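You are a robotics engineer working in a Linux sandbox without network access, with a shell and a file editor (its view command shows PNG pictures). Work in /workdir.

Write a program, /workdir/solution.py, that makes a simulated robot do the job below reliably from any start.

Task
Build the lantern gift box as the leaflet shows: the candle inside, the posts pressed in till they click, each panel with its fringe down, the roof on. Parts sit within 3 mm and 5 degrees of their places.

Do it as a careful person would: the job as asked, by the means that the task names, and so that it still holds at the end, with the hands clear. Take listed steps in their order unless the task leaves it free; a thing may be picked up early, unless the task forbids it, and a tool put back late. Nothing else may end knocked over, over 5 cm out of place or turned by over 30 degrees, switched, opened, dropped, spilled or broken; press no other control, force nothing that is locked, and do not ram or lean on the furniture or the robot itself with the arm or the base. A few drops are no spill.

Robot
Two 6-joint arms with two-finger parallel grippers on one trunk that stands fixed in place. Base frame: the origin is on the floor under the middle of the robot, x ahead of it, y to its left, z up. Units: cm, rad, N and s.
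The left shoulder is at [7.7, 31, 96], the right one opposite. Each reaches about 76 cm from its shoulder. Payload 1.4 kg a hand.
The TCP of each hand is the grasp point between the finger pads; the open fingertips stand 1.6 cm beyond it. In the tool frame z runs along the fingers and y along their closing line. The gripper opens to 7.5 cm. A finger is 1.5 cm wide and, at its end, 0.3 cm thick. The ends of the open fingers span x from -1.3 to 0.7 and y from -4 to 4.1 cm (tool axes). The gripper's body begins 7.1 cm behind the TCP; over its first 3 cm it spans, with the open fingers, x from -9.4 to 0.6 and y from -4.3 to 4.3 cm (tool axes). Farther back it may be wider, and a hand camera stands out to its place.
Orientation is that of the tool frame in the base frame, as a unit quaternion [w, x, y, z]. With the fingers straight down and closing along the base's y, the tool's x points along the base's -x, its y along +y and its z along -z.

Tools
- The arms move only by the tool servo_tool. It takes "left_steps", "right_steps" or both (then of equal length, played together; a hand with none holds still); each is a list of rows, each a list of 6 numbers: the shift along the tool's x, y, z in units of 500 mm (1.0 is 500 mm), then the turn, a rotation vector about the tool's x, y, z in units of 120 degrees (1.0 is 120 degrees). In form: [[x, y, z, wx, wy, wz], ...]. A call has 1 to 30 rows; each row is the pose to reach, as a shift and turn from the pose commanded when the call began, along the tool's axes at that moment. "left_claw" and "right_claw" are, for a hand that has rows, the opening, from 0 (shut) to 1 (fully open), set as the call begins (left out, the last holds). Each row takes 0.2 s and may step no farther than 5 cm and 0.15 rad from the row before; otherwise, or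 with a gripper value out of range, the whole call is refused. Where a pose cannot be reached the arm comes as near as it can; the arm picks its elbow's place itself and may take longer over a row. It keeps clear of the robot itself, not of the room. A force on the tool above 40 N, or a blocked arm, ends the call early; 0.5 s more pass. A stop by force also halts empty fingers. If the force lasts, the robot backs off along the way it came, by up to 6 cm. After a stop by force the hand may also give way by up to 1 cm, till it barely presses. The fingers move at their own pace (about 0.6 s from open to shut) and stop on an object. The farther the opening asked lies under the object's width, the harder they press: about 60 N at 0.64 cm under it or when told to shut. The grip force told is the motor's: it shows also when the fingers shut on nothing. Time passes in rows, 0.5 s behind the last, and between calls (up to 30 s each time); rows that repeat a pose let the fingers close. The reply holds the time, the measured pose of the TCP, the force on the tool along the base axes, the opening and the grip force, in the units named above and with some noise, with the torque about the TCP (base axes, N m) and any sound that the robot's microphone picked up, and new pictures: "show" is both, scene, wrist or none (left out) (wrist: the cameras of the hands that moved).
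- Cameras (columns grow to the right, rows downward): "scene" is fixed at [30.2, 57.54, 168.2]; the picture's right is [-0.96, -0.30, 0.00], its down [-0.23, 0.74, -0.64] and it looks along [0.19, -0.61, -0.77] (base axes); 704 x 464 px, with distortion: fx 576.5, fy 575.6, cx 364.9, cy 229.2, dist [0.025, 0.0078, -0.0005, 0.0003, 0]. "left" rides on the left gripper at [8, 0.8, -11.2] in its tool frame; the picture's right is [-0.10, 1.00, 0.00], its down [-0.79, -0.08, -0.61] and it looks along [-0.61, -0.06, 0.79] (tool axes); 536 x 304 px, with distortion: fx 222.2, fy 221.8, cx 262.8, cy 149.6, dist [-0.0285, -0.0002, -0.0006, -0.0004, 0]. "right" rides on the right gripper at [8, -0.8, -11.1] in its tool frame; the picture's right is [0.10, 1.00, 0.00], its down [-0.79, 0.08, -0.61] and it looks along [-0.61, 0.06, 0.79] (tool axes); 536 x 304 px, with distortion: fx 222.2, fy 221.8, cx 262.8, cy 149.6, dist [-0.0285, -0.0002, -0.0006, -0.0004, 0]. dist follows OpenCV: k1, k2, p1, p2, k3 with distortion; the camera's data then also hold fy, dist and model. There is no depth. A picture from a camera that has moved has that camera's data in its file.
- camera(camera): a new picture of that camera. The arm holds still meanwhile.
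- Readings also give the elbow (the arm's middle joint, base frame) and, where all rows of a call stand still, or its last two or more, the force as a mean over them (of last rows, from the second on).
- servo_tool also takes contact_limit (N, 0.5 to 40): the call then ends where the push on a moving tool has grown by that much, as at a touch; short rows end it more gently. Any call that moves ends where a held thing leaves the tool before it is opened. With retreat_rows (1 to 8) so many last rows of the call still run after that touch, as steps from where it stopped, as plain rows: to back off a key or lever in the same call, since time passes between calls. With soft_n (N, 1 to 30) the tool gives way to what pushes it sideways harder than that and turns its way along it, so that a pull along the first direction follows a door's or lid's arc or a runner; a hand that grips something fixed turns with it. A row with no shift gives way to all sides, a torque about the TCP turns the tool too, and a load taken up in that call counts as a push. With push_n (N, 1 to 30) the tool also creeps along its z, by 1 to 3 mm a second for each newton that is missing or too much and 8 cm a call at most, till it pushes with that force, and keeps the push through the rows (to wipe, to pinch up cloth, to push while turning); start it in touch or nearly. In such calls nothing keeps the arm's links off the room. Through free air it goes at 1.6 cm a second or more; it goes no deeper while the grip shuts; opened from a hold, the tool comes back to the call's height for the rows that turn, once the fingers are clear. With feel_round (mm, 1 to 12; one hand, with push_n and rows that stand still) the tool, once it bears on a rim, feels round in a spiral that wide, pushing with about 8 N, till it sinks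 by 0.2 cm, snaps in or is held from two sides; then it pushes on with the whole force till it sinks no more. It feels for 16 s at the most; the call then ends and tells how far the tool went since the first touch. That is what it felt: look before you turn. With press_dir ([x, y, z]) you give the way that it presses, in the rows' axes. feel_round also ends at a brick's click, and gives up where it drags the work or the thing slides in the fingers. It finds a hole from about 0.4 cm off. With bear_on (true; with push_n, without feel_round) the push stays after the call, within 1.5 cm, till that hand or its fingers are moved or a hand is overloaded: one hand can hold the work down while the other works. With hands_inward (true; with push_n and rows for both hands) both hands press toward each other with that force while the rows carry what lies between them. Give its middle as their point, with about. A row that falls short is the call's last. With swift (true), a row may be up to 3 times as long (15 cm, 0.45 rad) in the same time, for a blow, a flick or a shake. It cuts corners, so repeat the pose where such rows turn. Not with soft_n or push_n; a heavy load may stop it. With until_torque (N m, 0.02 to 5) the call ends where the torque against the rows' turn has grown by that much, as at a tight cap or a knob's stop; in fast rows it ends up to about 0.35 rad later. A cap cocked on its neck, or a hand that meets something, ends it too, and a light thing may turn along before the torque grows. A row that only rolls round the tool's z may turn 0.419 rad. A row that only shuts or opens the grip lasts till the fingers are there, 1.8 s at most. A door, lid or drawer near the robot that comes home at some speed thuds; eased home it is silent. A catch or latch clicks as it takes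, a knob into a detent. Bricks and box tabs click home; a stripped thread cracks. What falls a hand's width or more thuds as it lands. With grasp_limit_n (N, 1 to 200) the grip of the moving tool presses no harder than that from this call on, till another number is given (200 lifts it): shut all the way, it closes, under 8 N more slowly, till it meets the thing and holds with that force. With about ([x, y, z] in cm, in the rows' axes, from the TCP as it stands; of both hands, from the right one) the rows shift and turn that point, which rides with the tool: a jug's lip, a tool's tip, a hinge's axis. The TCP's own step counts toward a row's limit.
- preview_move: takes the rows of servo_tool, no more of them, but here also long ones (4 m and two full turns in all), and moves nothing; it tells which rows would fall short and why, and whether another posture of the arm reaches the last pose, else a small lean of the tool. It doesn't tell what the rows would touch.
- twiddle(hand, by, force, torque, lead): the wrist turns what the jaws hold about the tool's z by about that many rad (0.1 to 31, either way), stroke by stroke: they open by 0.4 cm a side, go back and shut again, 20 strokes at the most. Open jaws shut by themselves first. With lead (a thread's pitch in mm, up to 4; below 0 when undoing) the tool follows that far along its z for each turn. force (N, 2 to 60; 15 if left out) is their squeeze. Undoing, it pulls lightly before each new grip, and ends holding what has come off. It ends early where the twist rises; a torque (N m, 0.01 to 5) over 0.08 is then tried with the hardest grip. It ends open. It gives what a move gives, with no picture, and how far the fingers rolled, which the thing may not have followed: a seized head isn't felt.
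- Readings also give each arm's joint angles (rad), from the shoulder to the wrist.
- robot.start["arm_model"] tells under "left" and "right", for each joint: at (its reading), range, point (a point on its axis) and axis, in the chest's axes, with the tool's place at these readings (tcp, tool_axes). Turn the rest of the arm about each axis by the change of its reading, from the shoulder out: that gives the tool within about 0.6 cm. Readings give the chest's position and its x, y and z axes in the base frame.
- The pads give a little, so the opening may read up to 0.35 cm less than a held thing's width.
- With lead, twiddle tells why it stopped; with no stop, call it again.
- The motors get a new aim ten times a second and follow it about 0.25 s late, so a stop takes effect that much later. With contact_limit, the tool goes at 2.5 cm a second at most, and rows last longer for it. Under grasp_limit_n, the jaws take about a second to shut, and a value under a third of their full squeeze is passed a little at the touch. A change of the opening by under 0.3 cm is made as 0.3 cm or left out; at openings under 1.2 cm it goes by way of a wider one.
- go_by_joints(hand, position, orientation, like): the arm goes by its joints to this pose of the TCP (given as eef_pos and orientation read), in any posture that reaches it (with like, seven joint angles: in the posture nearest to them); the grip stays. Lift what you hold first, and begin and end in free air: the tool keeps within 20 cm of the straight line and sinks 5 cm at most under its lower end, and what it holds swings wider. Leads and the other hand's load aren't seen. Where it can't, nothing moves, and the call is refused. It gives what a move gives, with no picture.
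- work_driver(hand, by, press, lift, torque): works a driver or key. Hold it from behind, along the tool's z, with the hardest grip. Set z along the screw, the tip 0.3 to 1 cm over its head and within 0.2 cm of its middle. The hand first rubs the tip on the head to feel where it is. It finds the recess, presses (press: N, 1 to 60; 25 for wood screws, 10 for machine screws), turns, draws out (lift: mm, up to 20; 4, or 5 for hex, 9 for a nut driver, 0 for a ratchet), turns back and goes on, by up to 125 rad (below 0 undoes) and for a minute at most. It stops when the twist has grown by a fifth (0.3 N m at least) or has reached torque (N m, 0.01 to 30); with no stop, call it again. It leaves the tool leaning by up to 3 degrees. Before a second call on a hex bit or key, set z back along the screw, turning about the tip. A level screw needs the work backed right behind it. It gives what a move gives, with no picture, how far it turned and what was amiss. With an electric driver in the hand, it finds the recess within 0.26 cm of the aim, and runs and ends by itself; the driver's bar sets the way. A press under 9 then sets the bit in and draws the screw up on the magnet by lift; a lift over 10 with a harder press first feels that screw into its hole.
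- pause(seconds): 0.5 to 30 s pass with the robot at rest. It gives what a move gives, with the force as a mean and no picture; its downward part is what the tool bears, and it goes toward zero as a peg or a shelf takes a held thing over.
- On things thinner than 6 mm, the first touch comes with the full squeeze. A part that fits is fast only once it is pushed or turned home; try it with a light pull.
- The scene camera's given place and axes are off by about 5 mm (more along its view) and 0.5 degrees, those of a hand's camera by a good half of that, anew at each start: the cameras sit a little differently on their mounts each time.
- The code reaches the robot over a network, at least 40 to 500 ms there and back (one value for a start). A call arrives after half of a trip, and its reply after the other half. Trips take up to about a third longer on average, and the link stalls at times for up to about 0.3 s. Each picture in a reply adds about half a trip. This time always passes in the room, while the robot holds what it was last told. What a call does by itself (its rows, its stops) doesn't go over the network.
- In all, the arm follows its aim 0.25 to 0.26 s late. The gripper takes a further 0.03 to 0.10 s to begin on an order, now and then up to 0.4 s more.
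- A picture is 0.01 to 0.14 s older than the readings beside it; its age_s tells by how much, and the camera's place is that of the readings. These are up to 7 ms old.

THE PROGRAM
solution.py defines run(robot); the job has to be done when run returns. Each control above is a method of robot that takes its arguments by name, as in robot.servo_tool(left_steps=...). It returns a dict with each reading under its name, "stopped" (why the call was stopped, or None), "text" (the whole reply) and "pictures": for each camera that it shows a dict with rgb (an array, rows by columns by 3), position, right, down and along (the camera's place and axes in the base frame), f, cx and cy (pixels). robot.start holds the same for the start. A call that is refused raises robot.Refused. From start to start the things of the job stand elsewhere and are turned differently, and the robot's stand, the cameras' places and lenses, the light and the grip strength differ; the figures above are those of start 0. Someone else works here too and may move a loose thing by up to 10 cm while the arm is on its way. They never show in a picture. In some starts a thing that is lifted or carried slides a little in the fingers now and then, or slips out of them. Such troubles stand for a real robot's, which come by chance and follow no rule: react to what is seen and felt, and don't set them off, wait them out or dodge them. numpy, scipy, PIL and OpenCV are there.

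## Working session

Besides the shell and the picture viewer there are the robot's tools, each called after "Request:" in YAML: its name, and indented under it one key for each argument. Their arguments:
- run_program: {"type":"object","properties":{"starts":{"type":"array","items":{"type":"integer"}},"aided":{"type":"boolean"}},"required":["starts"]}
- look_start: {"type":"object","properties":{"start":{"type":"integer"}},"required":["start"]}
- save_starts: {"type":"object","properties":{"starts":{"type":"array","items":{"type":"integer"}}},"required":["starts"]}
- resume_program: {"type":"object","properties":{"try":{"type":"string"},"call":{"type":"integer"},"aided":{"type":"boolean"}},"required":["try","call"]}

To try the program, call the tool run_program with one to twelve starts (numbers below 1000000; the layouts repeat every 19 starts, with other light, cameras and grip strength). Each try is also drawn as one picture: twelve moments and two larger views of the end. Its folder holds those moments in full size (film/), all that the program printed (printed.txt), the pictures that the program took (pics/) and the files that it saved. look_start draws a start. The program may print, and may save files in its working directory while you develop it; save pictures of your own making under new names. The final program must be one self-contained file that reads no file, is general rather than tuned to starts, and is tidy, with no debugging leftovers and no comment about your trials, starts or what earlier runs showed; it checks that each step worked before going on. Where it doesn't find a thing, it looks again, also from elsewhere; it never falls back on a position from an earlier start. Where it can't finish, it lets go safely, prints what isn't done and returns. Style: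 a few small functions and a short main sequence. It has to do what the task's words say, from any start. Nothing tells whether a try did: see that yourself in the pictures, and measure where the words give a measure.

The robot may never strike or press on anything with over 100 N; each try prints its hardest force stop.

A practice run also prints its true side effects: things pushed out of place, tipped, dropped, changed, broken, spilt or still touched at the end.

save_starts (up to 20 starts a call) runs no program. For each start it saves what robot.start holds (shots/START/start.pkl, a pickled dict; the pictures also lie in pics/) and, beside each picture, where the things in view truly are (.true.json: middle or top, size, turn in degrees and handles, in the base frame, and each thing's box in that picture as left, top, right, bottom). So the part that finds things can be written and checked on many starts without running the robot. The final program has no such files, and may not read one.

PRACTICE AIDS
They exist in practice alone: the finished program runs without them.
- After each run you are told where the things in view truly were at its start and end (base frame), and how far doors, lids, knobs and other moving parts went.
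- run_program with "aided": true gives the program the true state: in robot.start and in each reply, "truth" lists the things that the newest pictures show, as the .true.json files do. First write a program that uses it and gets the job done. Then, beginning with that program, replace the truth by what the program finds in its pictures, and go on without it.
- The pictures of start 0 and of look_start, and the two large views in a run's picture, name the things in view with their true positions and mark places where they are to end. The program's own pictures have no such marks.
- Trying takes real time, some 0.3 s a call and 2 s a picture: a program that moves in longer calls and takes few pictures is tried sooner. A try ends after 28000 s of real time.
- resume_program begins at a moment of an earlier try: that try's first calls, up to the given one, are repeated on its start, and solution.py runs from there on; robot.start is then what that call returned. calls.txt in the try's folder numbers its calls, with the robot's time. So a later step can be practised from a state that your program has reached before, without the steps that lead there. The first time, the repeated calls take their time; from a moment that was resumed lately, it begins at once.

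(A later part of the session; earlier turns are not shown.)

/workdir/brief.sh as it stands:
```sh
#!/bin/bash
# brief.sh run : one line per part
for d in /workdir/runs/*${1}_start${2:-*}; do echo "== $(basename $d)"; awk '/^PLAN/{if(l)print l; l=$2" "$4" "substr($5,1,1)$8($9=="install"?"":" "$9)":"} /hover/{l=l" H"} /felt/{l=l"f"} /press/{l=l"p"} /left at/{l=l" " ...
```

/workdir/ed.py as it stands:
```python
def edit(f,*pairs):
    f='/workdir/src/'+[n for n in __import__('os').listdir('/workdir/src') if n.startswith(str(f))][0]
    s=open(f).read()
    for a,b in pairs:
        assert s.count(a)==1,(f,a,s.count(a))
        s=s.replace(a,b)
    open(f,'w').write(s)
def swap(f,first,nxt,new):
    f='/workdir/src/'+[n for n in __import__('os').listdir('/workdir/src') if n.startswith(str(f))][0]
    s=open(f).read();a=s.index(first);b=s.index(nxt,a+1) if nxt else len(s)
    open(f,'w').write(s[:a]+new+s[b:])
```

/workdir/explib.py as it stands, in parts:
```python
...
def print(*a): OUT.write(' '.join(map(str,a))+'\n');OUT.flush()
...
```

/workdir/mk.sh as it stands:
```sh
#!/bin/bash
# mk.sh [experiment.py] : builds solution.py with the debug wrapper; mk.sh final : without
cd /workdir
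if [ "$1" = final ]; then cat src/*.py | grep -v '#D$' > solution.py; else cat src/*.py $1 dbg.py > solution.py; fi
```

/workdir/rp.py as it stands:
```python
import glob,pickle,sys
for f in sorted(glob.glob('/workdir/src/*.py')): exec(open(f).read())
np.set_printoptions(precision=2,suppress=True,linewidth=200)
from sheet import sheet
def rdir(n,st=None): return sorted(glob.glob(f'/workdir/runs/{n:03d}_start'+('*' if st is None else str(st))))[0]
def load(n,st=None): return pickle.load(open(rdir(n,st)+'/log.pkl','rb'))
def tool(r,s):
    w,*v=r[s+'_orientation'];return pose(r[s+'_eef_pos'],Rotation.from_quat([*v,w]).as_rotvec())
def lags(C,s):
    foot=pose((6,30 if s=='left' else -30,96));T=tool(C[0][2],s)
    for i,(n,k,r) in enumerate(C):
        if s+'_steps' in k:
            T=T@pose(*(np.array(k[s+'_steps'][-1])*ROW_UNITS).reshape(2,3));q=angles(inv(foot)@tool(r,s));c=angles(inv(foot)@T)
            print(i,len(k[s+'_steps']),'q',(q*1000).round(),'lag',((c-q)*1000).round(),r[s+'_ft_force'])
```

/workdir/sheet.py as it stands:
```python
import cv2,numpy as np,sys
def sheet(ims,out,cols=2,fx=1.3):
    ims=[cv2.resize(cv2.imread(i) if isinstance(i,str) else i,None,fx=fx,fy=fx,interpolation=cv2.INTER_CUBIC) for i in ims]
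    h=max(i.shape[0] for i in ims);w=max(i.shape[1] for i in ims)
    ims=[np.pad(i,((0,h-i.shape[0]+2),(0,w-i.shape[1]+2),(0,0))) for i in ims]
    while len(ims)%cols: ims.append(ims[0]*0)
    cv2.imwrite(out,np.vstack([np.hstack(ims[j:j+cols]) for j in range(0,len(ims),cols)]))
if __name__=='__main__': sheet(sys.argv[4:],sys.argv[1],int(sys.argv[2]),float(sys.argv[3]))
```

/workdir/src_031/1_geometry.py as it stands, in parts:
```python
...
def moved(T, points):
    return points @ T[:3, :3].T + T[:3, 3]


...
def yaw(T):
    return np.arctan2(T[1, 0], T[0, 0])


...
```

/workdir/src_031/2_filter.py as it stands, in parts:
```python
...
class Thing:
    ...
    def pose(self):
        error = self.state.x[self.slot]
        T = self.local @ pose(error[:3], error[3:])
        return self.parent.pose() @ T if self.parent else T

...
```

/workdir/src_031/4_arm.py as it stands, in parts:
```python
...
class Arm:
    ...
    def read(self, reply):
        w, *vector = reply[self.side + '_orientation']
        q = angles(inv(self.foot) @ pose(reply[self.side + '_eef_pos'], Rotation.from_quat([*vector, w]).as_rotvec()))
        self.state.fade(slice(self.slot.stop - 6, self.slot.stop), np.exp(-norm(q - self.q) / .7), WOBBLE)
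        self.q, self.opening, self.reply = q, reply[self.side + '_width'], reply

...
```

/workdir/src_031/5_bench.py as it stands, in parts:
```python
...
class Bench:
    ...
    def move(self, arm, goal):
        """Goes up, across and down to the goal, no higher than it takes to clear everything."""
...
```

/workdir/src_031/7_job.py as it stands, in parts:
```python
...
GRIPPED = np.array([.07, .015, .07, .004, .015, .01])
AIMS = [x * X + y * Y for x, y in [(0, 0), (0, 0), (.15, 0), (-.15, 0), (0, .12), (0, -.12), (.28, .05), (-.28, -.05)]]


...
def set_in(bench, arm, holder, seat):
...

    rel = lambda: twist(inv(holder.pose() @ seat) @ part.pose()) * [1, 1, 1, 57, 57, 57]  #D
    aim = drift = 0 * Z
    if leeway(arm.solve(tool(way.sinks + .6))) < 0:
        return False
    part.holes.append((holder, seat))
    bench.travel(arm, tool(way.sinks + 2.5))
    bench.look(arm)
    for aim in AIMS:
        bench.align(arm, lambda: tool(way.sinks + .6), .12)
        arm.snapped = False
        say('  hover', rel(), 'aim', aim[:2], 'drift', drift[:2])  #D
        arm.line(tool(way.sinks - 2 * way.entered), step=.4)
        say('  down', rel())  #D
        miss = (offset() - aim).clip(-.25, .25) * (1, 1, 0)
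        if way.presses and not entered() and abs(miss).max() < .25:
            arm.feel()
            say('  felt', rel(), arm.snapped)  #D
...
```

```bash
cd /workdir && python3 - <<'E'
from ed import *
edit(7,('''AIMS = [x * X + y * Y for x, y in [(0, 0), (0, 0), (.15, 0), (-.15, 0), (0, .12), (0, -.12), (.28, .05), (-.28, -.05)]]
''','''AIMS = np.c_[[0, 0, .15, -.15, 0, 0, .28, -.28], [0, 0, 0, 0, .12, -.12, .05, -.05], [0] * 8]
'''),('''    for aim in AIMS:
''','''    for aim in moved(pose(turn=yaw(arm.move.grasp) * Z), AIMS):
'''))
E
./mk.sh && python3 mock.py 4 | tail -2
```

```text
The lantern is built.
4 [] installed 10 calls 250
```

Request:
run_program:
  starts: [199,200,201,202,203,204,205,206,207,208,209,216]
  aided: true

```text
start 199: the program ran to its end; ended at 664 s after 285 calls; force stops 0; side effects: none; picture: runs/032_start199/film.png
truly, at the start (base frame, cm): lantern base middle [63.8, 5.4, 75.2], turned -92.0 degrees; battery candle middle [52.0, -4.0, 76.8], turned 85.0 degrees; lantern panel middle [38.8, 17.8, 79.6], turned -102.0 degrees; lantern panel middle [42.5, 17.0, 79.6], turned -102.0 degrees; lantern panel middle [46.1, 16.2, 79.6], turned -102.0 degrees; lantern panel middle [49.7, 15.5, 79.6], turned -102.0 degrees; lantern roof middle [57.1, -39.7, 77.5], turned 73.0 degrees; lantern post middle [49.8, -16.4, 80.5], turned -104.0 degrees; lantern post middle [55.3, -17.8, 80.5], turned -104.0 degrees; lantern post middle [48.4, -21.8, 80.5], turned -104.0 degrees; lantern post middle [53.9, -23.2, 80.5], turned -104.0 degrees; yellow gift soap middle [44.0, 66.5, 75.6], turned 0.0 degrees; panel rack middle [44.3, 16.6, 75.2], turned -102.0 degrees; red gift tray right inner wall middle [42.0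, 76.7, 74.1], turned to 0.0 degrees (shut 90.0, open 0.0); red gift tray right front ear middle [32.4, 82.0, 74.1], turned to 0.0 degrees (shut 90.0, open 0.0); red gift tray right wall top middle [42.0, 79.5, 74.1], turned to 0.0 degrees (shut 90.0, open 0.0)
truly, at the end (base frame, cm): lantern base middle [36.0, -0.4, 75.2], turned -178.0 degrees; battery candle middle [36.1, -0.4, 78.5], turned 69.0 degrees; lantern panel middle [40.7, -0.3, 81.2], turned -89.0 degrees; lantern panel middle [35.9, 4.3, 81.2], turned 2.0 degrees; lantern panel middle [31.4, -0.4, 81.2], turned -88.0 degrees; lantern panel middle [36.1, -5.0, 81.2], turned 1.0 degrees; lantern roof middle [36.1, -0.4, 89.1], turned 92.0 degrees; lantern post middle [40.8, -4.8, 80.7], turned -178.0 degrees; lantern post middle [31.6, -5.1, 80.7], turned 1.0 degrees; lantern post middle [31.3, 4.1, 80.7], turned 1.0 degrees; lantern post middle [40.5, 4.4, 80.7], turned -88.0 degrees; yellow gift soap middle [44.0, 66.5, 75.6], turned 0.0 degrees; red gift tray right front ear middle [32.4, 82.0, 74.1], turned to 0.0 degrees (shut 90.0, open 0.0); red gift tray right inner wall middle [42.0, 76.7, 74.1], turned to 0.0 degrees (shut 90.0, open 0.0); red gift tray right wall top middle [42.0, 79.5, 74.1], turned to 0.0 degrees (shut 90.0, open 0.0)
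truly, parts that move: red gift tray right inner wall turns from 90 (shut) to 0 (open) degrees: 0 at the start, 0 to 0 on the way, 0 at the end; red gift tray right front ear turns from 90 (shut) to 0 (open) degrees: 0 at the start, 0 to 0 on the way, 0 at the end; red gift tray right wall top turns from 90 (shut) to 0 (open) degrees: 0 at the start, 0 to 0 on the way, 0 at the end; red gift tray right outer wall turns from 90 (shut) to 0 (open) degrees: 0 at the start, 0 to 0 on the way, 0 at the end
The panel missed its seat.
The lantern is built.

start 200: the program ran to its end; ended at 100 s after 40 calls; force stops 0; side effects: none; picture: runs/032_start200/film.png
truly, at the start (base frame, cm): lantern base middle [52.0, 9.5, 75.2], turned 33.0 degrees; battery candle middle [51.0, 46.1, 76.8], turned -34.0 degrees; lantern panel middle [44.0, 29.2, 79.6], turned -105.0 degrees; lantern panel middle [47.6, 28.3, 79.6], turned -105.0 degrees; lantern panel middle [51.1, 27.3, 79.6], turned -105.0 degrees; lantern panel middle [54.7, 26.4, 79.6], turned -105.0 degrees; lantern roof middle [60.2, -33.5, 77.5], turned 65.0 degrees; lantern post middle [47.1, -6.9, 80.5], turned -76.0 degrees; lantern post middle [52.5, -5.6, 80.5], turned -76.0 degrees; lantern post middle [48.4, -12.3, 80.5], turned -76.0 degrees; lantern post middle [53.8, -11.0, 80.5], turned -76.0 degrees; panel rack middle [49.3, 27.8, 75.2], turned -105.0 degrees; yellow gift soap middle [44.0, 76.5, 75.6], turned 0.0 degrees
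truly, at the end (base frame, cm): lantern base middle [33.3, 0.0, 75.2], turned 1.0 degrees; battery candle middle [51.0, 46.1, 76.8], turned -34.0 degrees; lantern panel middle [44.0, 29.2, 79.6], turned -105.0 degrees; lantern panel middle [47.6, 28.3, 79.6], turned -105.0 degrees; lantern panel middle [51.1, 27.3, 79.6], turned -105.0 degrees; lantern panel middle [54.7, 26.4, 79.6], turned -105.0 degrees; lantern roof middle [60.2, -33.5, 77.5], turned 65.0 degrees; lantern post middle [47.1, -6.9, 80.5], turned -76.0 degrees; lantern post middle [52.5, -5.6, 80.5], turned -76.0 degrees; lantern post middle [48.4, -12.3, 80.5], turned -76.0 degrees; lantern post middle [53.8, -11.0, 80.5], turned -76.0 degrees; panel rack middle [49.3, 27.8, 75.2], turned -105.0 degrees
Trouble: stopped in row 7 (left hand): the held thing left the tool; the commanded pose is now the measured one.
Stopped: the base slipped out. Not done: candle, post, post, post, post, panel, panel, panel, panel, roof.
Trouble: the base slipped out.

start 201: the program ran to its end; ended at 599 s after 297 calls; force stops 0; side effects: none; picture: runs/032_start201/film.png
truly, at the start (base frame, cm): lantern base middle [54.2, 4.1, 75.2], turned -51.0 degrees; battery candle middle [47.8, 47.0, 76.8], turned 62.0 degrees; lantern panel middle [40.3, 21.3, 79.6], turned -68.0 degrees; lantern panel middle [43.7, 22.7, 79.6], turned -68.0 degrees; lantern panel middle [47.1, 24.1, 79.6], turned -68.0 degrees; lantern panel middle [50.6, 25.4, 79.6], turned -68.0 degrees; lantern roof middle [57.5, -36.6, 77.5], turned 99.0 degrees; lantern post middle [49.6, -10.6, 80.5], turned -98.0 degrees; lantern post middle [55.1, -11.3, 80.5], turned -98.0 degrees; lantern post middle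 [48.8, -16.1, 80.5], turned -98.0 degrees; lantern post middle [54.4, -16.9, 80.5], turned -98.0 degrees; post stand middle [52.0, -13.7, 75.1], turned -98.0 degrees; yellow gift soap middle [39.0, 71.5, 75.6], turned 0.0 degrees; panel rack middle [45.4, 23.4, 75.2], turned -68.0 degrees; red gift tray right inner wall middle [37.0, 81.7, 74.1], turned to 0.0 degrees (shut 90.0, open 0.0)
truly, at the end (base frame, cm): lantern base middle [36.7, 1.3, 75.2], turned -90.0 degrees; battery candle middle [36.7, 1.2, 78.5], turned -47.0 degrees; lantern panel middle [36.6, 5.9, 81.2], turned 0.0 degrees; lantern panel middle [32.2, 1.3, 81.2], turned -90.0 degrees; lantern panel middle [36.7, -3.3, 81.2], turned 0.0 degrees; lantern panel middle [41.4, 1.3, 81.2], turned -90.0 degrees; lantern roof middle [36.8, 1.3, 89.1], turned -180.0 degrees; lantern post middle [41.3, 5.9, 80.7], turned -90.0 degrees; lantern post middle [32.1, -3.4, 80.7], turned 0.0 degrees; lantern post middle [32.1, 5.8, 80.7], turned 1.0 degrees; lantern post middle [41.3, -3.3, 80.7], turned -90.0 degrees; yellow gift soap middle [39.0, 71.5, 75.6], turned 0.0 degrees; red gift tray right inner wall middle [37.0, 81.7, 74.1], turned to 0.0 degrees (shut 90.0, open 0.0); red gift tray right front ear middle [27.4, 87.0, 74.1], turned to 0.0 degrees (shut 90.0, open 0.0); red gift tray right wall top middle [37.0, 84.5, 74.1], turned to 0.0 degrees (shut 90.0, open 0.0); panel rack middle [45.2, 23.3, 75.2], turned -69.0 degrees
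truly, parts that move: red gift tray right inner wall turns from 90 (shut) to 0 (open) degrees: 0 at the start, 0 to 0 on the way, 0 at the end; red gift tray right front ear turns from 90 (shut) to 0 (open) degrees: 0 at the start, 0 to 0 on the way, 0 at the end; red gift tray right wall top turns from 90 (shut) to 0 (open) degrees: 0 at the start, 0 to 0 on the way, 0 at the end; red gift tray right back ear turns from 90 (shut) to 0 (open) degrees: 0 at the start, 0 to 0 on the way, 0 at the end
The panel missed its seat.
The panel missed its seat.
The lantern is built.

start 202: the program ran to its end; ended at 884 s after 401 calls; force stops 0; side effects: none; picture: runs/032_start202/film.png
truly, at the start (base frame, cm): lantern base middle [46.7, -5.0, 75.2], turned -5.0 degrees; battery candle middle [61.0, 18.4, 76.8], turned 91.0 degrees; lantern panel middle [40.5, 14.5, 79.6], turned -77.0 degrees; lantern panel middle [44.1, 15.3, 79.6], turned -77.0 degrees; lantern panel middle [47.7, 16.1, 79.6], turned -77.0 degrees; lantern panel middle [51.3, 17.0, 79.6], turned -77.0 degrees; lantern roof middle [65.5, -4.8, 77.5], turned 5.0 degrees; lantern post middle [54.2, -18.2, 80.5], turned -117.0 degrees; lantern post middle [59.1, -20.7, 80.5], turned -117.0 degrees; lantern post middle [51.6, -23.1, 80.5], turned -117.0 degrees; lantern post middle [56.6, -25.7, 80.5], turned -117.0 degrees; yellow gift soap middle [44.0, 66.5, 75.6], turned 0.0 degrees; panel rack middle [45.9, 15.7, 75.2], turned -77.0 degrees; red gift tray right inner wall middle [42.0, 76.7, 74.1], turned to 0.0 degrees (shut 90.0, open 0.0)
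truly, at the end (base frame, cm): lantern base middle [35.0, -2.0, 75.2], turned 0.0 degrees; battery candle middle [35.0, -2.0, 78.5], turned 36.0 degrees; lantern panel middle [35.1, 2.6, 81.2], turned 0.0 degrees; lantern panel middle [30.5, -2.0, 81.2], turned -90.0 degrees; lantern panel middle [35.1, -6.7, 81.2], turned 0.0 degrees; lantern panel middle [39.7, -2.1, 81.2], turned -90.0 degrees; lantern roof middle [35.1, -2.1, 89.1], turned 1.0 degrees; lantern post middle [39.7, -6.6, 80.7], turned -90.0 degrees; lantern post middle [30.5, -6.6, 80.7], turned 1.0 degrees; lantern post middle [39.6, 2.6, 80.7], turned -90.0 degrees; lantern post middle [30.4, 2.6, 80.7], turned 0.0 degrees; yellow gift soap middle [44.0, 66.5, 75.6], turned 0.0 degrees; red gift tray right front ear middle [32.4, 82.0, 74.1], turned to 0.0 degrees (shut 90.0, open 0.0); red gift tray right inner wall middle [42.0, 76.7, 74.1], turned to 0.0 degrees (shut 90.0, open 0.0); red gift tray right wall top middle [42.0, 79.5, 74.1], turned to 0.0 degrees (shut 90.0, open 0.0)
truly, parts that move: red gift tray right inner wall turns from 90 (shut) to 0 (open) degrees: 0 at the start, 0 to 0 on the way, 0 at the end; red gift tray right front ear turns from 90 (shut) to 0 (open) degrees: 0 at the start, 0 to 0 on the way, 0 at the end; red gift tray right wall top turns from 90 (shut) to 0 (open) degrees: 0 at the start, 0 to 0 on the way, 0 at the end; red gift tray right outer wall turns from 90 (shut) to 0 (open) degrees: 0 at the start, 0 to 0 on the way, 0 at the end
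The candle missed its seat.
The post missed its seat.
The post missed its seat.
The post missed its seat.
The post missed its seat.
The post missed its seat.
The post missed its seat.
Trouble: the fingers missed the roof.
The lantern is built.

start 203: the program ran to its end; ended at 694 s after 311 calls; force stops 0; side effects: none; picture: runs/032_start203/film.png
truly, at the start (base frame, cm): lantern base middle [41.6, 4.3, 75.2], turned 178.0 degrees; battery candle middle [58.7, 30.3, 76.8], turned 28.0 degrees; lantern panel middle [40.5, 27.2, 79.6], turned -118.0 degrees; lantern panel middle [43.7, 25.5, 79.6], turned -118.0 degrees; lantern panel middle [47.0, 23.8, 79.6], turned -118.0 degrees; lantern panel middle [50.3, 22.0, 79.6], turned -118.0 degrees; lantern roof middle [41.9, -30.4, 77.5], turned 146.0 degrees; lantern post middle [63.5, 0.3, 80.5], turned -94.0 degrees; lantern post middle [69.1, -0.1, 80.5], turned -94.0 degrees; lantern post middle [63.1, -5.3, 80.5], turned -94.0 degrees; lantern post middle [68.7, -5.7, 80.5], turned -94.0 degrees; panel rack middle [45.4, 24.6, 75.2], turned -118.0 degrees; post stand middle [66.1, -2.7, 75.1], turned -94.0 degrees; yellow gift soap middle [44.0, 76.5, 75.6], turned 0.0 degrees
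truly, at the end (base frame, cm): lantern base middle [35.9, 0.4, 75.2], turned -180.0 degrees; battery candle middle [36.0, 0.4, 78.5], turned 36.0 degrees; lantern panel middle [35.9, 5.0, 81.2], turned -180.0 degrees; lantern panel middle [31.3, 0.4, 81.2], turned 91.0 degrees; lantern panel middle [36.0, -4.2, 81.2], turned -179.0 degrees; lantern panel middle [40.6, 0.4, 81.2], turned 91.0 degrees; lantern roof middle [36.0, 0.4, 89.1], turned -179.0 degrees; lantern post middle [40.5, 5.1, 80.7], turned 0.0 degrees; lantern post middle [40.6, -4.1, 80.7], turned -89.0 degrees; lantern post middle [31.4, -4.2, 80.7], turned 0.0 degrees; lantern post middle [31.3, 5.0, 80.7], turned 0.0 degrees; panel rack middle [45.2, 24.7, 75.2], turned -118.0 degrees
The lantern is built.

start 204: the program ran to its end; ended at 841 s after 370 calls; force stops 0; side effects: none; picture: runs/032_start204/film.png
truly, at the start (base frame, cm): lantern base middle [52.0, 9.1, 75.2], turned -173.0 degrees; battery candle middle [68.2, 34.4, 76.8], turned -138.0 degrees; lantern panel middle [47.4, 31.7, 79.6], turned -118.0 degrees; lantern panel middle [50.6, 29.9, 79.6], turned -118.0 degrees; lantern panel middle [53.9, 28.2, 79.6], turned -118.0 degrees; lantern panel middle [57.2, 26.4, 79.6], turned -118.0 degrees; lantern roof middle [52.6, -26.3, 77.5], turned -46.0 degrees; lantern post middle [50.3, -6.6, 80.5], turned -80.0 degrees; lantern post middle [55.8, -5.7, 80.5], turned -80.0 degrees; lantern post middle [51.2, -12.2, 80.5], turned -80.0 degrees; lantern post middle [56.7, -11.2, 80.5], turned -80.0 degrees; panel rack middle [52.3, 29.1, 75.2], turned -118.0 degrees; yellow gift soap middle [44.0, 76.5, 75.6], turned 0.0 degrees
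truly, at the end (base frame, cm): lantern base middle [35.3, -0.5, 75.2], turned -180.0 degrees; battery candle middle [35.4, -0.6, 78.5], turned 144.0 degrees; lantern panel middle [35.4, 4.0, 81.2], turned -180.0 degrees; lantern panel middle [30.7, -0.5, 81.2], turned 90.0 degrees; lantern panel middle [35.4, -5.2, 81.2], turned -180.0 degrees; lantern panel middle [39.9, -0.5, 81.2], turned 90.0 degrees; lantern roof middle [35.4, -0.6, 89.1], turned 0.0 degrees; lantern post middle [30.8, -5.1, 80.7], turned -180.0 degrees; lantern post middle [40.0, -5.1, 80.7], turned -180.0 degrees; lantern post middle [30.7, 4.1, 80.7], turned -1.0 degrees; lantern post middle [39.9, 4.1, 80.7], turned -89.0 degrees; yellow gift soap middle [44.0, 76.5, 75.6], turned 0.0 degrees
The candle missed its seat.
The lantern is built.

start 205: the program ran to its end; ended at 794 s after 394 calls; force stops 0; side effects: none; picture: runs/032_start205/film.png
truly, at the start (base frame, cm): lantern base middle [51.7, 7.8, 75.2], turned 112.0 degrees; battery candle middle [54.2, 41.5, 76.8], turned -39.0 degrees; lantern panel middle [39.7, 24.6, 79.6], turned -75.0 degrees; lantern panel middle [43.3, 25.5, 79.6], turned -75.0 degrees; lantern panel middle [46.9, 26.5, 79.6], turned -75.0 degrees; lantern panel middle [50.5, 27.5, 79.6], turned -75.0 degrees; lantern roof middle [34.4, -23.1, 77.5], turned -25.0 degrees; lantern post middle [52.7, -8.1, 80.5], turned -63.0 degrees; lantern post middle [57.7, -5.5, 80.5], turned -63.0 degrees; lantern post middle [55.3, -13.1, 80.5], turned -63.0 degrees; lantern post middle [60.3, -10.5, 80.5], turned -63.0 degrees; panel rack middle [45.1, 26.0, 75.2], turned -75.0 degrees; post stand middle [56.5, -9.3, 75.1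], turned -63.0 degrees
truly, at the end (base frame, cm): lantern base middle [35.2, -0.5, 75.2], turned 90.0 degrees; battery candle middle [35.2, -0.4, 78.5], turned -147.0 degrees; lantern panel middle [35.3, 4.0, 81.2], turned 0.0 degrees; lantern panel middle [30.6, -0.5, 81.2], turned -90.0 degrees; lantern panel middle [35.2, -5.2, 81.2], turned 0.0 degrees; lantern panel middle [39.8, -0.6, 81.2], turned -90.0 degrees; lantern roof middle [35.3, -0.6, 89.1], turned 0.0 degrees; lantern post middle [39.9, 4.1, 80.7], turned 0.0 degrees; lantern post middle [39.8, -5.1, 80.7], turned 0.0 degrees; lantern post middle [30.7, 4.1, 80.7], turned 0.0 degrees; lantern post middle [30.6, -5.1, 80.7], turned -1.0 degrees; panel rack middle [44.8, 25.9, 75.2], turned -75.0 degrees
The post missed its seat.
The post missed its seat.
Trouble: the post does not go in.
The panel missed its seat.
The panel missed its seat.
The panel missed its seat.
The panel missed its seat.
The lantern is built.

start 206: the program ran to its end; ended at 774 s after 364 calls; force stops 0; side effects: none; picture: runs/032_start206/film.png
truly, at the start (base frame, cm): lantern base middle [48.8, -3.4, 75.2], turned -25.0 degrees; battery candle middle [50.1, 33.9, 76.8], turned -12.0 degrees; lantern panel middle [51.6, 18.1, 79.6], turned -104.0 degrees; lantern panel middle [55.2, 17.2, 79.6], turned -104.0 degrees; lantern panel middle [58.8, 16.3, 79.6], turned -104.0 degrees; lantern panel middle [62.4, 15.3, 79.6], turned -104.0 degrees; lantern roof middle [50.6, -39.0, 77.5], turned -29.0 degrees; lantern post middle [48.4, -16.6, 80.5], turned -92.0 degrees; lantern post middle [54.0, -16.7, 80.5], turned -92.0 degrees; lantern post middle [48.3, -22.2, 80.5], turned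 -92.0 degrees; lantern post middle [53.8, -22.3, 80.5], turned -92.0 degrees; post stand middle [51.1, -19.5, 75.1], turned -92.0 degrees; yellow gift soap middle [39.0, 66.5, 75.6], turned 0.0 degrees; red gift tray right inner wall middle [37.0, 76.7, 74.1], turned to 0.0 degrees (shut 90.0, open 0.0); red gift tray right wall top middle [37.0, 79.5, 74.1], turned to 0.0 degrees (shut 90.0, open 0.0); panel rack middle [57.0, 16.7, 75.2], turned -104.0 degrees
truly, at the end (base frame, cm): lantern base middle [35.8, 0.3, 75.2], turned 0.0 degrees; battery candle middle [35.7, 0.3, 78.5], turned -33.0 degrees; lantern panel middle [40.4, 0.3, 81.2], turned -89.0 degrees; lantern panel middle [35.8, 4.9, 81.2], turned 0.0 degrees; lantern panel middle [31.2, 0.2, 81.2], turned -90.0 degrees; lantern panel middle [35.8, -4.3, 81.2], turned 1.0 degrees; lantern roof middle [35.9, 0.2, 89.1], turned 0.0 degrees; lantern post middle [31.2, -4.3, 80.7], turned 1.0 degrees; lantern post middle [31.2, 4.9, 80.7], turned 1.0 degrees; lantern post middle [40.4, -4.3, 80.7], turned 1.0 degrees; lantern post middle [40.4, 4.9, 80.7], turned 0.0 degrees
truly, parts that move: red gift tray right inner wall turns from 90 (shut) to 0 (open) degrees: 0 at the start, 0 to 0 on the way, 0 at the end; red gift tray right wall top turns from 90 (shut) to 0 (open) degrees: 0 at the start, 0 to 0 on the way, 0 at the end; red gift tray right front ear turns from 90 (shut) to 0 (open) degrees: 0 at the start, 0 to 0 on the way, 0 at the end; red gift tray right outer wall turns from 90 (shut) to 0 (open) degrees: 0 at the start, 0 to 0 on the way, 0 at the end
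The panel missed its seat.
The panel missed its seat.
The panel missed its seat.
The panel missed its seat.
The lantern is built.

start 207: the program ran to its end; ended at 692 s after 322 calls; force stops 0; side effects: none; picture: runs/032_start207/film.png
truly, at the start (base frame, cm): lantern base middle [52.6, 0.9, 75.2], turned 176.0 degrees; battery candle middle [37.4, 26.8, 76.8], turned -2.0 degrees; lantern panel middle [52.0, 16.0, 79.6], turned -69.0 degrees; lantern panel middle [55.5, 17.3, 79.6], turned -69.0 degrees; lantern panel middle [58.9, 18.6, 79.6], turned -69.0 degrees; lantern panel middle [62.4, 20.0, 79.6], turned -69.0 degrees; lantern roof middle [41.0, -38.8, 77.5], turned -151.0 degrees; lantern post middle [45.7, -14.4, 80.5], turned -103.0 degrees; lantern post middle [51.2, -15.7, 80.5], turned -103.0 degrees; lantern post middle [44.4, -19.8, 80.5], turned -103.0 degrees; lantern post middle [49.9, -21.1, 80.5], turned -103.0 degrees; yellow gift soap middle [39.0, 66.5, 75.6], turned 0.0 degrees; red gift tray right inner wall middle [37.0, 76.7, 74.1], turned to 0.0 degrees (shut 90.0, open 0.0); red gift tray right wall top middle [37.0, 79.5, 74.1], turned to 0.0 degrees (shut 90.0, open 0.0); panel rack middle [57.2, 18.0, 75.2], turned -69.0 degrees; red gift tray right front ear middle [27.4, 82.0, 74.1], turned to 0.0 degrees (shut 90.0, open 0.0)
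truly, at the end (base frame, cm): lantern base middle [35.7, -0.2, 75.2], turned 90.0 degrees; battery candle middle [35.7, -0.2, 78.5], turned -79.0 degrees; lantern panel middle [35.6, -4.8, 81.2], turned 0.0 degrees; lantern panel middle [40.3, -0.2, 81.2], turned -90.0 degrees; lantern panel middle [35.8, 4.4, 81.2], turned 0.0 degrees; lantern panel middle [31.1, -0.2, 81.2], turned -90.0 degrees; lantern roof middle [35.8, -0.2, 89.1], turned -90.0 degrees; lantern post middle [31.1, 4.4, 80.7], turned -90.0 degrees; lantern post middle [40.3, -4.8, 80.7], turned -90.0 degrees; lantern post middle [31.1, -4.8, 80.7], turned 0.0 degrees; lantern post middle [40.3, 4.4, 80.7], turned 0.0 degrees
truly, parts that move: red gift tray right inner wall turns from 90 (shut) to 0 (open) degrees: 0 at the start, 0 to 0 on the way, 0 at the end; red gift tray right wall top turns from 90 (shut) to 0 (open) degrees: 0 at the start, 0 to 0 on the way, 0 at the end; red gift tray right front ear turns from 90 (shut) to 0 (open) degrees: 0 at the start, 0 to 0 on the way, 0 at the end; red gift tray right outer wall turns from 90 (shut) to 0 (open) degrees: 0 at the start, 0 to 0 on the way, 0 at the end
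The panel missed its seat.
The lantern is built.

start 208: the program ran to its end; ended at 589 s after 305 calls; force stops 0; side effects: none; picture: runs/032_start208/film.png
truly, at the start (base frame, cm): lantern base middle [68.0, -7.3, 75.2], turned -85.0 degrees; battery candle middle [51.5, -11.9, 76.8], turned 79.0 degrees; lantern panel middle [45.8, 10.9, 79.6], turned -74.0 degrees; lantern panel middle [49.4, 11.9, 79.6], turned -74.0 degrees; lantern panel middle [52.9, 12.9, 79.6], turned -74.0 degrees; lantern panel middle [56.5, 13.8, 79.6], turned -74.0 degrees; lantern roof middle [60.1, -44.7, 77.5], turned -171.0 degrees; lantern post middle [45.5, -23.4, 80.5], turned -59.0 degrees; lantern post middle [50.3, -20.5, 80.5], turned -59.0 degrees; lantern post middle [48.3, -28.2, 80.5], turned -59.0 degrees; lantern post middle [53.2, -25.4, 80.5], turned -59.0 degrees; yellow gift soap middle [49.0, 61.5, 75.6], turned 0.0 degrees; post stand middle [49.3, -24.4, 75.1], turned -59.0 degrees; red gift tray right inner wall middle [47.0, 71.7, 74.1], turned to 0.0 degrees (shut 90.0, open 0.0); red gift tray right front ear middle [37.4, 77.0, 74.1], turned to 0.0 degrees (shut 90.0, open 0.0); panel rack middle [51.1, 12.4, 75.2], turned -74.0 degrees
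truly, at the end (base frame, cm): lantern base middle [35.9, -1.5, 75.2], turned -1.0 degrees; battery candle middle [36.0, -1.4, 78.5], turned 154.0 degrees; lantern panel middle [31.4, -1.4, 81.2], turned -91.0 degrees; lantern panel middle [35.9, -6.1, 81.2], turned -1.0 degrees; lantern panel middle [40.5, -1.5, 81.2], turned -91.0 degrees; lantern panel middle [36.0, 3.2, 81.2], turned -1.0 degrees; lantern roof middle [36.0, -1.5, 89.1], turned -91.0 degrees; lantern post middle [31.2, -6.0, 80.7], turned -1.0 degrees; lantern post middle [40.6, 3.1, 80.7], turned -1.0 degrees; lantern post middle [40.4, -6.1, 80.7], turned -1.0 degrees; lantern post middle [31.4, 3.2, 80.7], turned -1.0 degrees; yellow gift soap middle [49.0, 61.5, 75.6], turned 0.0 degrees; red gift tray right front ear middle [37.4, 77.0, 74.1], turned to 0.0 degrees (shut 90.0, open 0.0); red gift tray right inner wall middle [47.0, 71.7, 74.1], turned to 0.0 degrees (shut 90.0, open 0.0); red gift tray right wall top middle [47.0, 74.5, 74.1], turned to 0.0 degrees (shut 90.0, open 0.0); red gift tray right outer wall middle [47.0, 77.3, 74.1], turned to 0.0 degrees (shut 90.0, open 0.0)
truly, parts that move: red gift tray right inner wall turns from 90 (shut) to 0 (open) degrees: 0 at the start, 0 to 0 on the way, 0 at the end; red gift tray right front ear turns from 90 (shut) to 0 (open) degrees: 0 at the start, 0 to 0 on the way, 0 at the end; red gift tray right wall top turns from 90 (shut) to 0 (open) degrees: 0 at the start, 0 to 0 on the way, 0 at the end; red gift tray right outer wall turns from 90 (shut) to 0 (open) degrees: 0 at the start, 0 to 0 on the way, 0 at the end
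Trouble: the candle has moved.
The lantern is built.

start 209: the program ran to its end; ended at 634 s after 312 calls; force stops 0; side effects: none; picture: runs/032_start209/film.png
truly, at the start (base frame, cm): lantern base middle [44.3, 1.0, 75.2], turned -176.0 degrees; battery candle middle [67.0, 26.8, 76.8], turned -160.0 degrees; lantern panel middle [46.0, 23.7, 79.6], turned -121.0 degrees; lantern panel middle [49.2, 21.8, 79.6], turned -121.0 degrees; lantern panel middle [52.3, 19.8, 79.6], turned -121.0 degrees; lantern panel middle [55.5, 17.9, 79.6], turned -121.0 degrees; lantern roof middle [55.3, -38.9, 77.5], turned 16.0 degrees; lantern post middle [48.0, -12.9, 80.5], turned -98.0 degrees; lantern post middle [53.5, -13.7, 80.5], turned -98.0 degrees; lantern post middle [47.2, -18.5, 80.5], turned -98.0 degrees; lantern post middle [52.7, -19.3, 80.5], turned -98.0 degrees; panel rack middle [50.8, 20.8, 75.2], turned -121.0 degrees; yellow gift soap middle [49.0, 71.5, 75.6], turned 0.0 degrees
truly, at the end (base frame, cm): lantern base middle [36.1, 0.1, 75.2], turned -180.0 degrees; battery candle middle [36.2, 0.1, 78.5], turned 148.0 degrees; lantern panel middle [40.8, 0.1, 81.2], turned 91.0 degrees; lantern panel middle [36.1, 4.7, 81.2], turned -180.0 degrees; lantern panel middle [31.5, 0.1, 81.2], turned 90.0 degrees; lantern panel middle [36.1, -4.4, 81.2], turned -179.0 degrees; lantern roof middle [36.1, 0.1, 89.1], turned 91.0 degrees; lantern post middle [40.8, -4.4, 80.7], turned -180.0 degrees; lantern post middle [31.6, -4.5, 80.7], turned 1.0 degrees; lantern post middle [31.5, 4.7, 80.7], turned 0.0 degrees; lantern post middle [40.7, 4.8, 80.7], turned -89.0 degrees
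The lantern is built.

start 216: the program ran to its end; ended at 1033 s after 546 calls; force stops 3, the hardest at 60 N; side effects: none; picture: runs/032_start216/film.png
truly, at the start (base frame, cm): lantern base middle [36.3, 10.5, 75.2], turned 78.0 degrees; battery candle middle [56.8, 19.4, 76.8], turned 104.0 degrees; lantern panel middle [38.2, 25.4, 79.6], turned -82.0 degrees; lantern panel middle [41.9, 25.9, 79.6], turned -82.0 degrees; lantern panel middle [45.6, 26.4, 79.6], turned -82.0 degrees; lantern panel middle [49.2, 27.0, 79.6], turned -82.0 degrees; lantern roof middle [46.0, -20.6, 77.5], turned 124.0 degrees; lantern post middle [48.9, 1.5, 80.5], turned -70.0 degrees; lantern post middle [54.1, 3.4, 80.5], turned -70.0 degrees; lantern post middle [50.8, -3.7, 80.5], turned -70.0 degrees; lantern post middle [56.0, -1.9, 80.5], turned -70.0 degrees; panel rack middle [43.7, 26.2, 75.2], turned -82.0 degrees; yellow gift soap middle [39.0, 81.5, 75.6], turned 0.0 degrees
truly, at the end (base frame, cm): lantern base middle [28.1, -34.0, 75.2], turned 23.0 degrees; battery candle middle [42.3, -13.0, 76.0], turned -35.0 degrees; lantern panel middle [38.2, 25.4, 79.6], turned -82.0 degrees; lantern panel middle [41.9, 25.9, 79.6], turned -82.0 degrees; lantern panel middle [45.6, 26.4, 79.6], turned -82.0 degrees; lantern panel middle [49.2, 27.0, 79.6], turned -82.0 degrees; lantern roof middle [44.5, -25.0, 77.5], turned 126.0 degrees; lantern post middle [46.2, -1.1, 80.5], turned -66.0 degrees; lantern post middle [51.2, 1.4, 80.5], turned -64.0 degrees; lantern post middle [30.5, -28.0, 80.7], turned -69.0 degrees; lantern post middle [53.8, -3.5, 80.5], turned -63.0 degrees; panel rack middle [43.7, 26.2, 75.2], turned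 -82.0 degrees
Trouble: the candle has moved.
The post missed its seat.
The post missed its seat.
The post missed its seat.
The post missed its seat.
The post missed its seat.
The post missed its seat.
The post missed its seat.
The post missed its seat.
The post missed its seat.
The post missed its seat.
The post missed its seat.
The post missed its seat.
The post missed its seat.
The post missed its seat.
The post missed its seat.
The post missed its seat.
Trouble: the post does not go in.
The post missed its seat.
Trouble: stopped in row 7 (right hand): the force on the tool passed its limit at 40 N (the readings are from after the stop); the commanded pose is now the measured one.
The post missed its seat.
Trouble: stopped in row 7 (right hand): the force on the tool passed its limit at 41 N (the readings are from after the stop); the commanded pose is now the measured one.
Trouble: the base is nowhere to be seen.
Stopped: the base is nowhere to be seen. Not done: post, post, post, post, panel, panel, panel, panel, roof.
The post missed its seat.
The post missed its seat.
The post missed its seat.
The post missed its seat.
The post missed its seat.
The post missed its seat.
The post missed its seat.
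The post missed its seat.
```

```bash
cd /workdir && python3 - <<'E'
exec(open('/workdir/rp.py').read())
for d in sorted(glob.glob('runs/0[23]*_start*')):
    if d[5:8] not in ('027','028','030','031','032'): continue
    if 'held thing' not in open(d+'/out.txt').read(): continue
    C,S,N=pickle.load(open(d+'/log.pkl','rb'))
    for i,(n,k,r) in enumerate(C):
        if i and r['stopped'] and 'held thing' in r['stopped']:
            s='left' if 'left_steps' in k else 'right'
            print(d[5:],i,len(k[s+'_steps']),r['stopped'][:18],[C[j][2].get(s+'_width') for j in (i-1,i,i+1)],r[s+'_eef_pos'],r.get('heard'))
E
./brief.sh 032 216 | cut -c1-600; awk '/^PLAN/{n++} n>=5 && n<=6' runs/032_start216/out.txt | grep -v "trials\|settle" | cut -c1-130 | sed -n 1,50p
```

```text
027_start114 28 7 stopped in row 6 ( [4.11, 0.0, 1.5] [37.9, -4.92, 81.45] None
027_start116 28 30 stopped in row 6 ( [4.06, 0.0, 1.49] [51.23, -2.84, 94.29] None
027_start127 30 7 stopped in row 4 ( [4.11, 0.0, 1.5] [39.25, 7.49, 81.76] None
028_start163 30 23 stopped in row 13  [4.1, 0.0, 1.5] [39.19, 3.25, 93.55] thud
030_start183 306 15 stopped in row 12  [2.02, 0.0, 1.5] [37.9, -8.53, 97.43] None
030_start185 30 23 stopped in row 6 ( [4.09, 0.0, 1.5] [51.17, 13.32, 94.32] None
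032_start200 32 7 stopped in row 7 ( [4.1, 3.1, 0.0] [28.76, 0.21, 78.6] None
== 032_start216
16 base l10 carry:|37 candle l20:|TROUBLE the candle has moved|43 candle l15: H 0.95|72 post l25 drag:|85 post r15: H Hpppp Hpppp Hpppp Hpppp Hpppp Hpppp Hpppp H H H H H H H H|TROUBLE the post does not go in|349 post r15: Hpppp|   ! 385 stopped in row 7 (right hand): the force on the tool passed its limit at 40 N (the readings are from |TROUBLE stopped in row 7 (right hand): the force on the tool passed its limit at 40 N (the readings are from a|387 post r15: Hpppp|   ! 432 stopped in row 7 (right hand): the force on the tool passed its limit at 41 N (the readings are from |TROUBLE stopped in 
PLAN 85 t186 post right 0.17 lean 15 install [49.42 -6.88] [-4.6  4.6]
  look 91 r st0.97 ra0.94 ro0.92
  look 93 r st0.97 ra0.95 ro0.97
  look 95 r st0.97 ra0.95 ro0.88
  took post 1.71 [ 0.23  0.09 -0.04 -0.14 -0.22 -0.03]
  look 98 r st0.93 ra0.96 ro0.87 po0.81 held [ 0.02 -0.    0.    0.01  0.13 -0.02]
  look 100 r ba0.97 st1.00 ra0.99 ro0.89 po0.68 held [0.02 0.   0.01 0.02 0.1  0.02]
  look 104 r ba0.96 st1.00 ra0.99 ro0.90 po0.70 held [0.02 0.   0.02 0.03 0.09 0.02]
  look 108 r ba0.98 st1.00 ra0.98 ro0.90 po0.66 held [0.03 0.   0.03 0.04 0.11 0.03]
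  look 112 r ba0.95 st1.00 ra0.98 ro0.89 po0.63 held [0.03 0.   0.03 0.06 0.08 0.02]
  look 116 r ba0.95 st1.00 ra0.99 ro0.87 po0.60 held [0.02 0.   0.03 0.07 0.04 0.02]
  hover [ 0.12  0.11  2.44  0.44 -0.35  0.33] aim [0. 0.] drift [0. 0.]
  down [ 0.28  0.2   2.33  0.67 -0.47  0.36]
  look 118 r ba0.96 st1.00 ra0.98 ro0.88 po0.91 held [ 0.28 -0.02  0.7   0.42 -1.8  -0.44]
  end [ 0.38  0.1   1.66  0.21 -2.36  0.79]
  look 123 l ba0.85 st0.95 ra0.94 ro0.88 po1.00 held [ 0.4  -0.01  0.99  0.29 -3.56 -0.62]
   ! 126 None {'heard': 'snap'}
  look 127 r ba0.92 st1.00 ra0.98 ro0.87 po0.97 held [ 0.37 -0.01  0.93  0.3  -3.57 -0.58]
  look 131 r st1.00 ra0.98 ro0.89 po0.84 held [ 0.37 -0.01  0.92  0.27 -3.54 -0.56]
  look 134 r st1.00 ra0.98 ro0.88 po0.83 held [ 0.37 -0.    0.9   0.24 -3.51 -0.58]
  hover [-0.14 -0.21  1.87  0.02 -0.19  0.04] aim [0. 0.] drift [0.15 0.12]
  down [-0.15 -0.23  0.74 -0.1  -0.08  0.13]
  press 12 [-0.02 -0.22  0.02  0.13  0.28  0.12] False
  press 20 [-0.01 -0.05  0.25  0.32  0.41  0.58] False
  press 28 [-0.06  0.01  0.02 -0.06  0.52  0.78] False
  press 36 [ 0.02 -0.14 -0.03 -0.39  0.64  0.74] False
  look 141 r ba0.93 st1.00 ra0.98 ro0.89 po0.97 held [ 0.36  0.01  0.87  0.14 -3.6  -0.31]
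  end [-0.04 -0.05  0.08 -0.15  0.6  -0.93]
  look 145 l st0.97 ra0.93 ro0.74 po0.76 held [ 0.41  0.01  0.92  0.14 -3.66 -0.28]
  look 146 l st0.98 ra0.94 ro0.83 po0.70 held [ 0.43  0.01  1.07  0.12 -3.97 -0.33]
  look 147 l st0.97 ra0.92 ro0.78 po0.75 held [ 0.43  0.01  1.06  0.09 -4.03 -0.39]
  look 148 l st0.98 ra0.93 ro0.86 po0.75 held [ 0.43  0.01  1.03  0.06 -3.96 -0.39]
  look 151 r st0.96 ra0.99 ro0.90 po0.80 held [ 0.36  0.01  0.85  0.11 -3.54 -0.25]
  hover [-0.27  0.11  2.08  0.05  0.14  0.11] aim [-0.15  0.  ] drift [ 0.06 -0.02]
  down [-0.26  0.08  0.77  0.06  0.13 -0.02]
  press 12 [-0.27  0.02  0.11  0.05  0.13  0.09] False
  press 20 [-0.37  0.11  0.15  0.26  0.02  0.22] False
  press 28 [-0.36  0.08  0.15  0.26 -0.1   0.22] False
  press 36 [-0.44  0.09  0.1   0.24 -0.23  0.34] False
  look 158 r ba0.93 st1.00 ra0.98 ro0.86 po0.94 held [ 0.38  0.    0.84  0.13 -3.19 -0.35]
  end [-0.05 -0.02  0.11 -0.02  0.26 -0.85]
  look 162 l st0.97 ra0.92 ro0.52 po0.79 held [ 0.37  0.    0.89  0.15 -3.05 -0.28]
  look 163 l st0.97 ra0.94 ro0.72 po0.78 held [ 0.36  0.    0.92  0.2  -2.93 -0.08]
  look 164 l st0.96 ra0.93 ro0.75 po0.78 held [ 0.37  0.01  0.91  0.22 -2.59  0.03]
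  look 165 l st0.96 ra0.92 ro0.76 po0.78 held [ 0.37  0.01  0.89  0.26 -2.65  0.26]
  look 168 r st0.93 ra0.98 ro0.91 po0.82 held [ 0.38  0.    0.83  0.12 -3.09 -0.31]
  hover [ 0.08  0.04  2.    0.14  0.12 -0.07] aim [ 0.15 -0.  ] drift [-0.01  0.02]
  down [ 0.19 -0.25  0.71 -0.07  0.13 -0.21]
  press 12 [ 0.23 -0.26  0.11  0.05  0.02 -0.21] False
  press 20 [ 0.27 -0.24  0.13  0.3   0.25 -0.31] False
```

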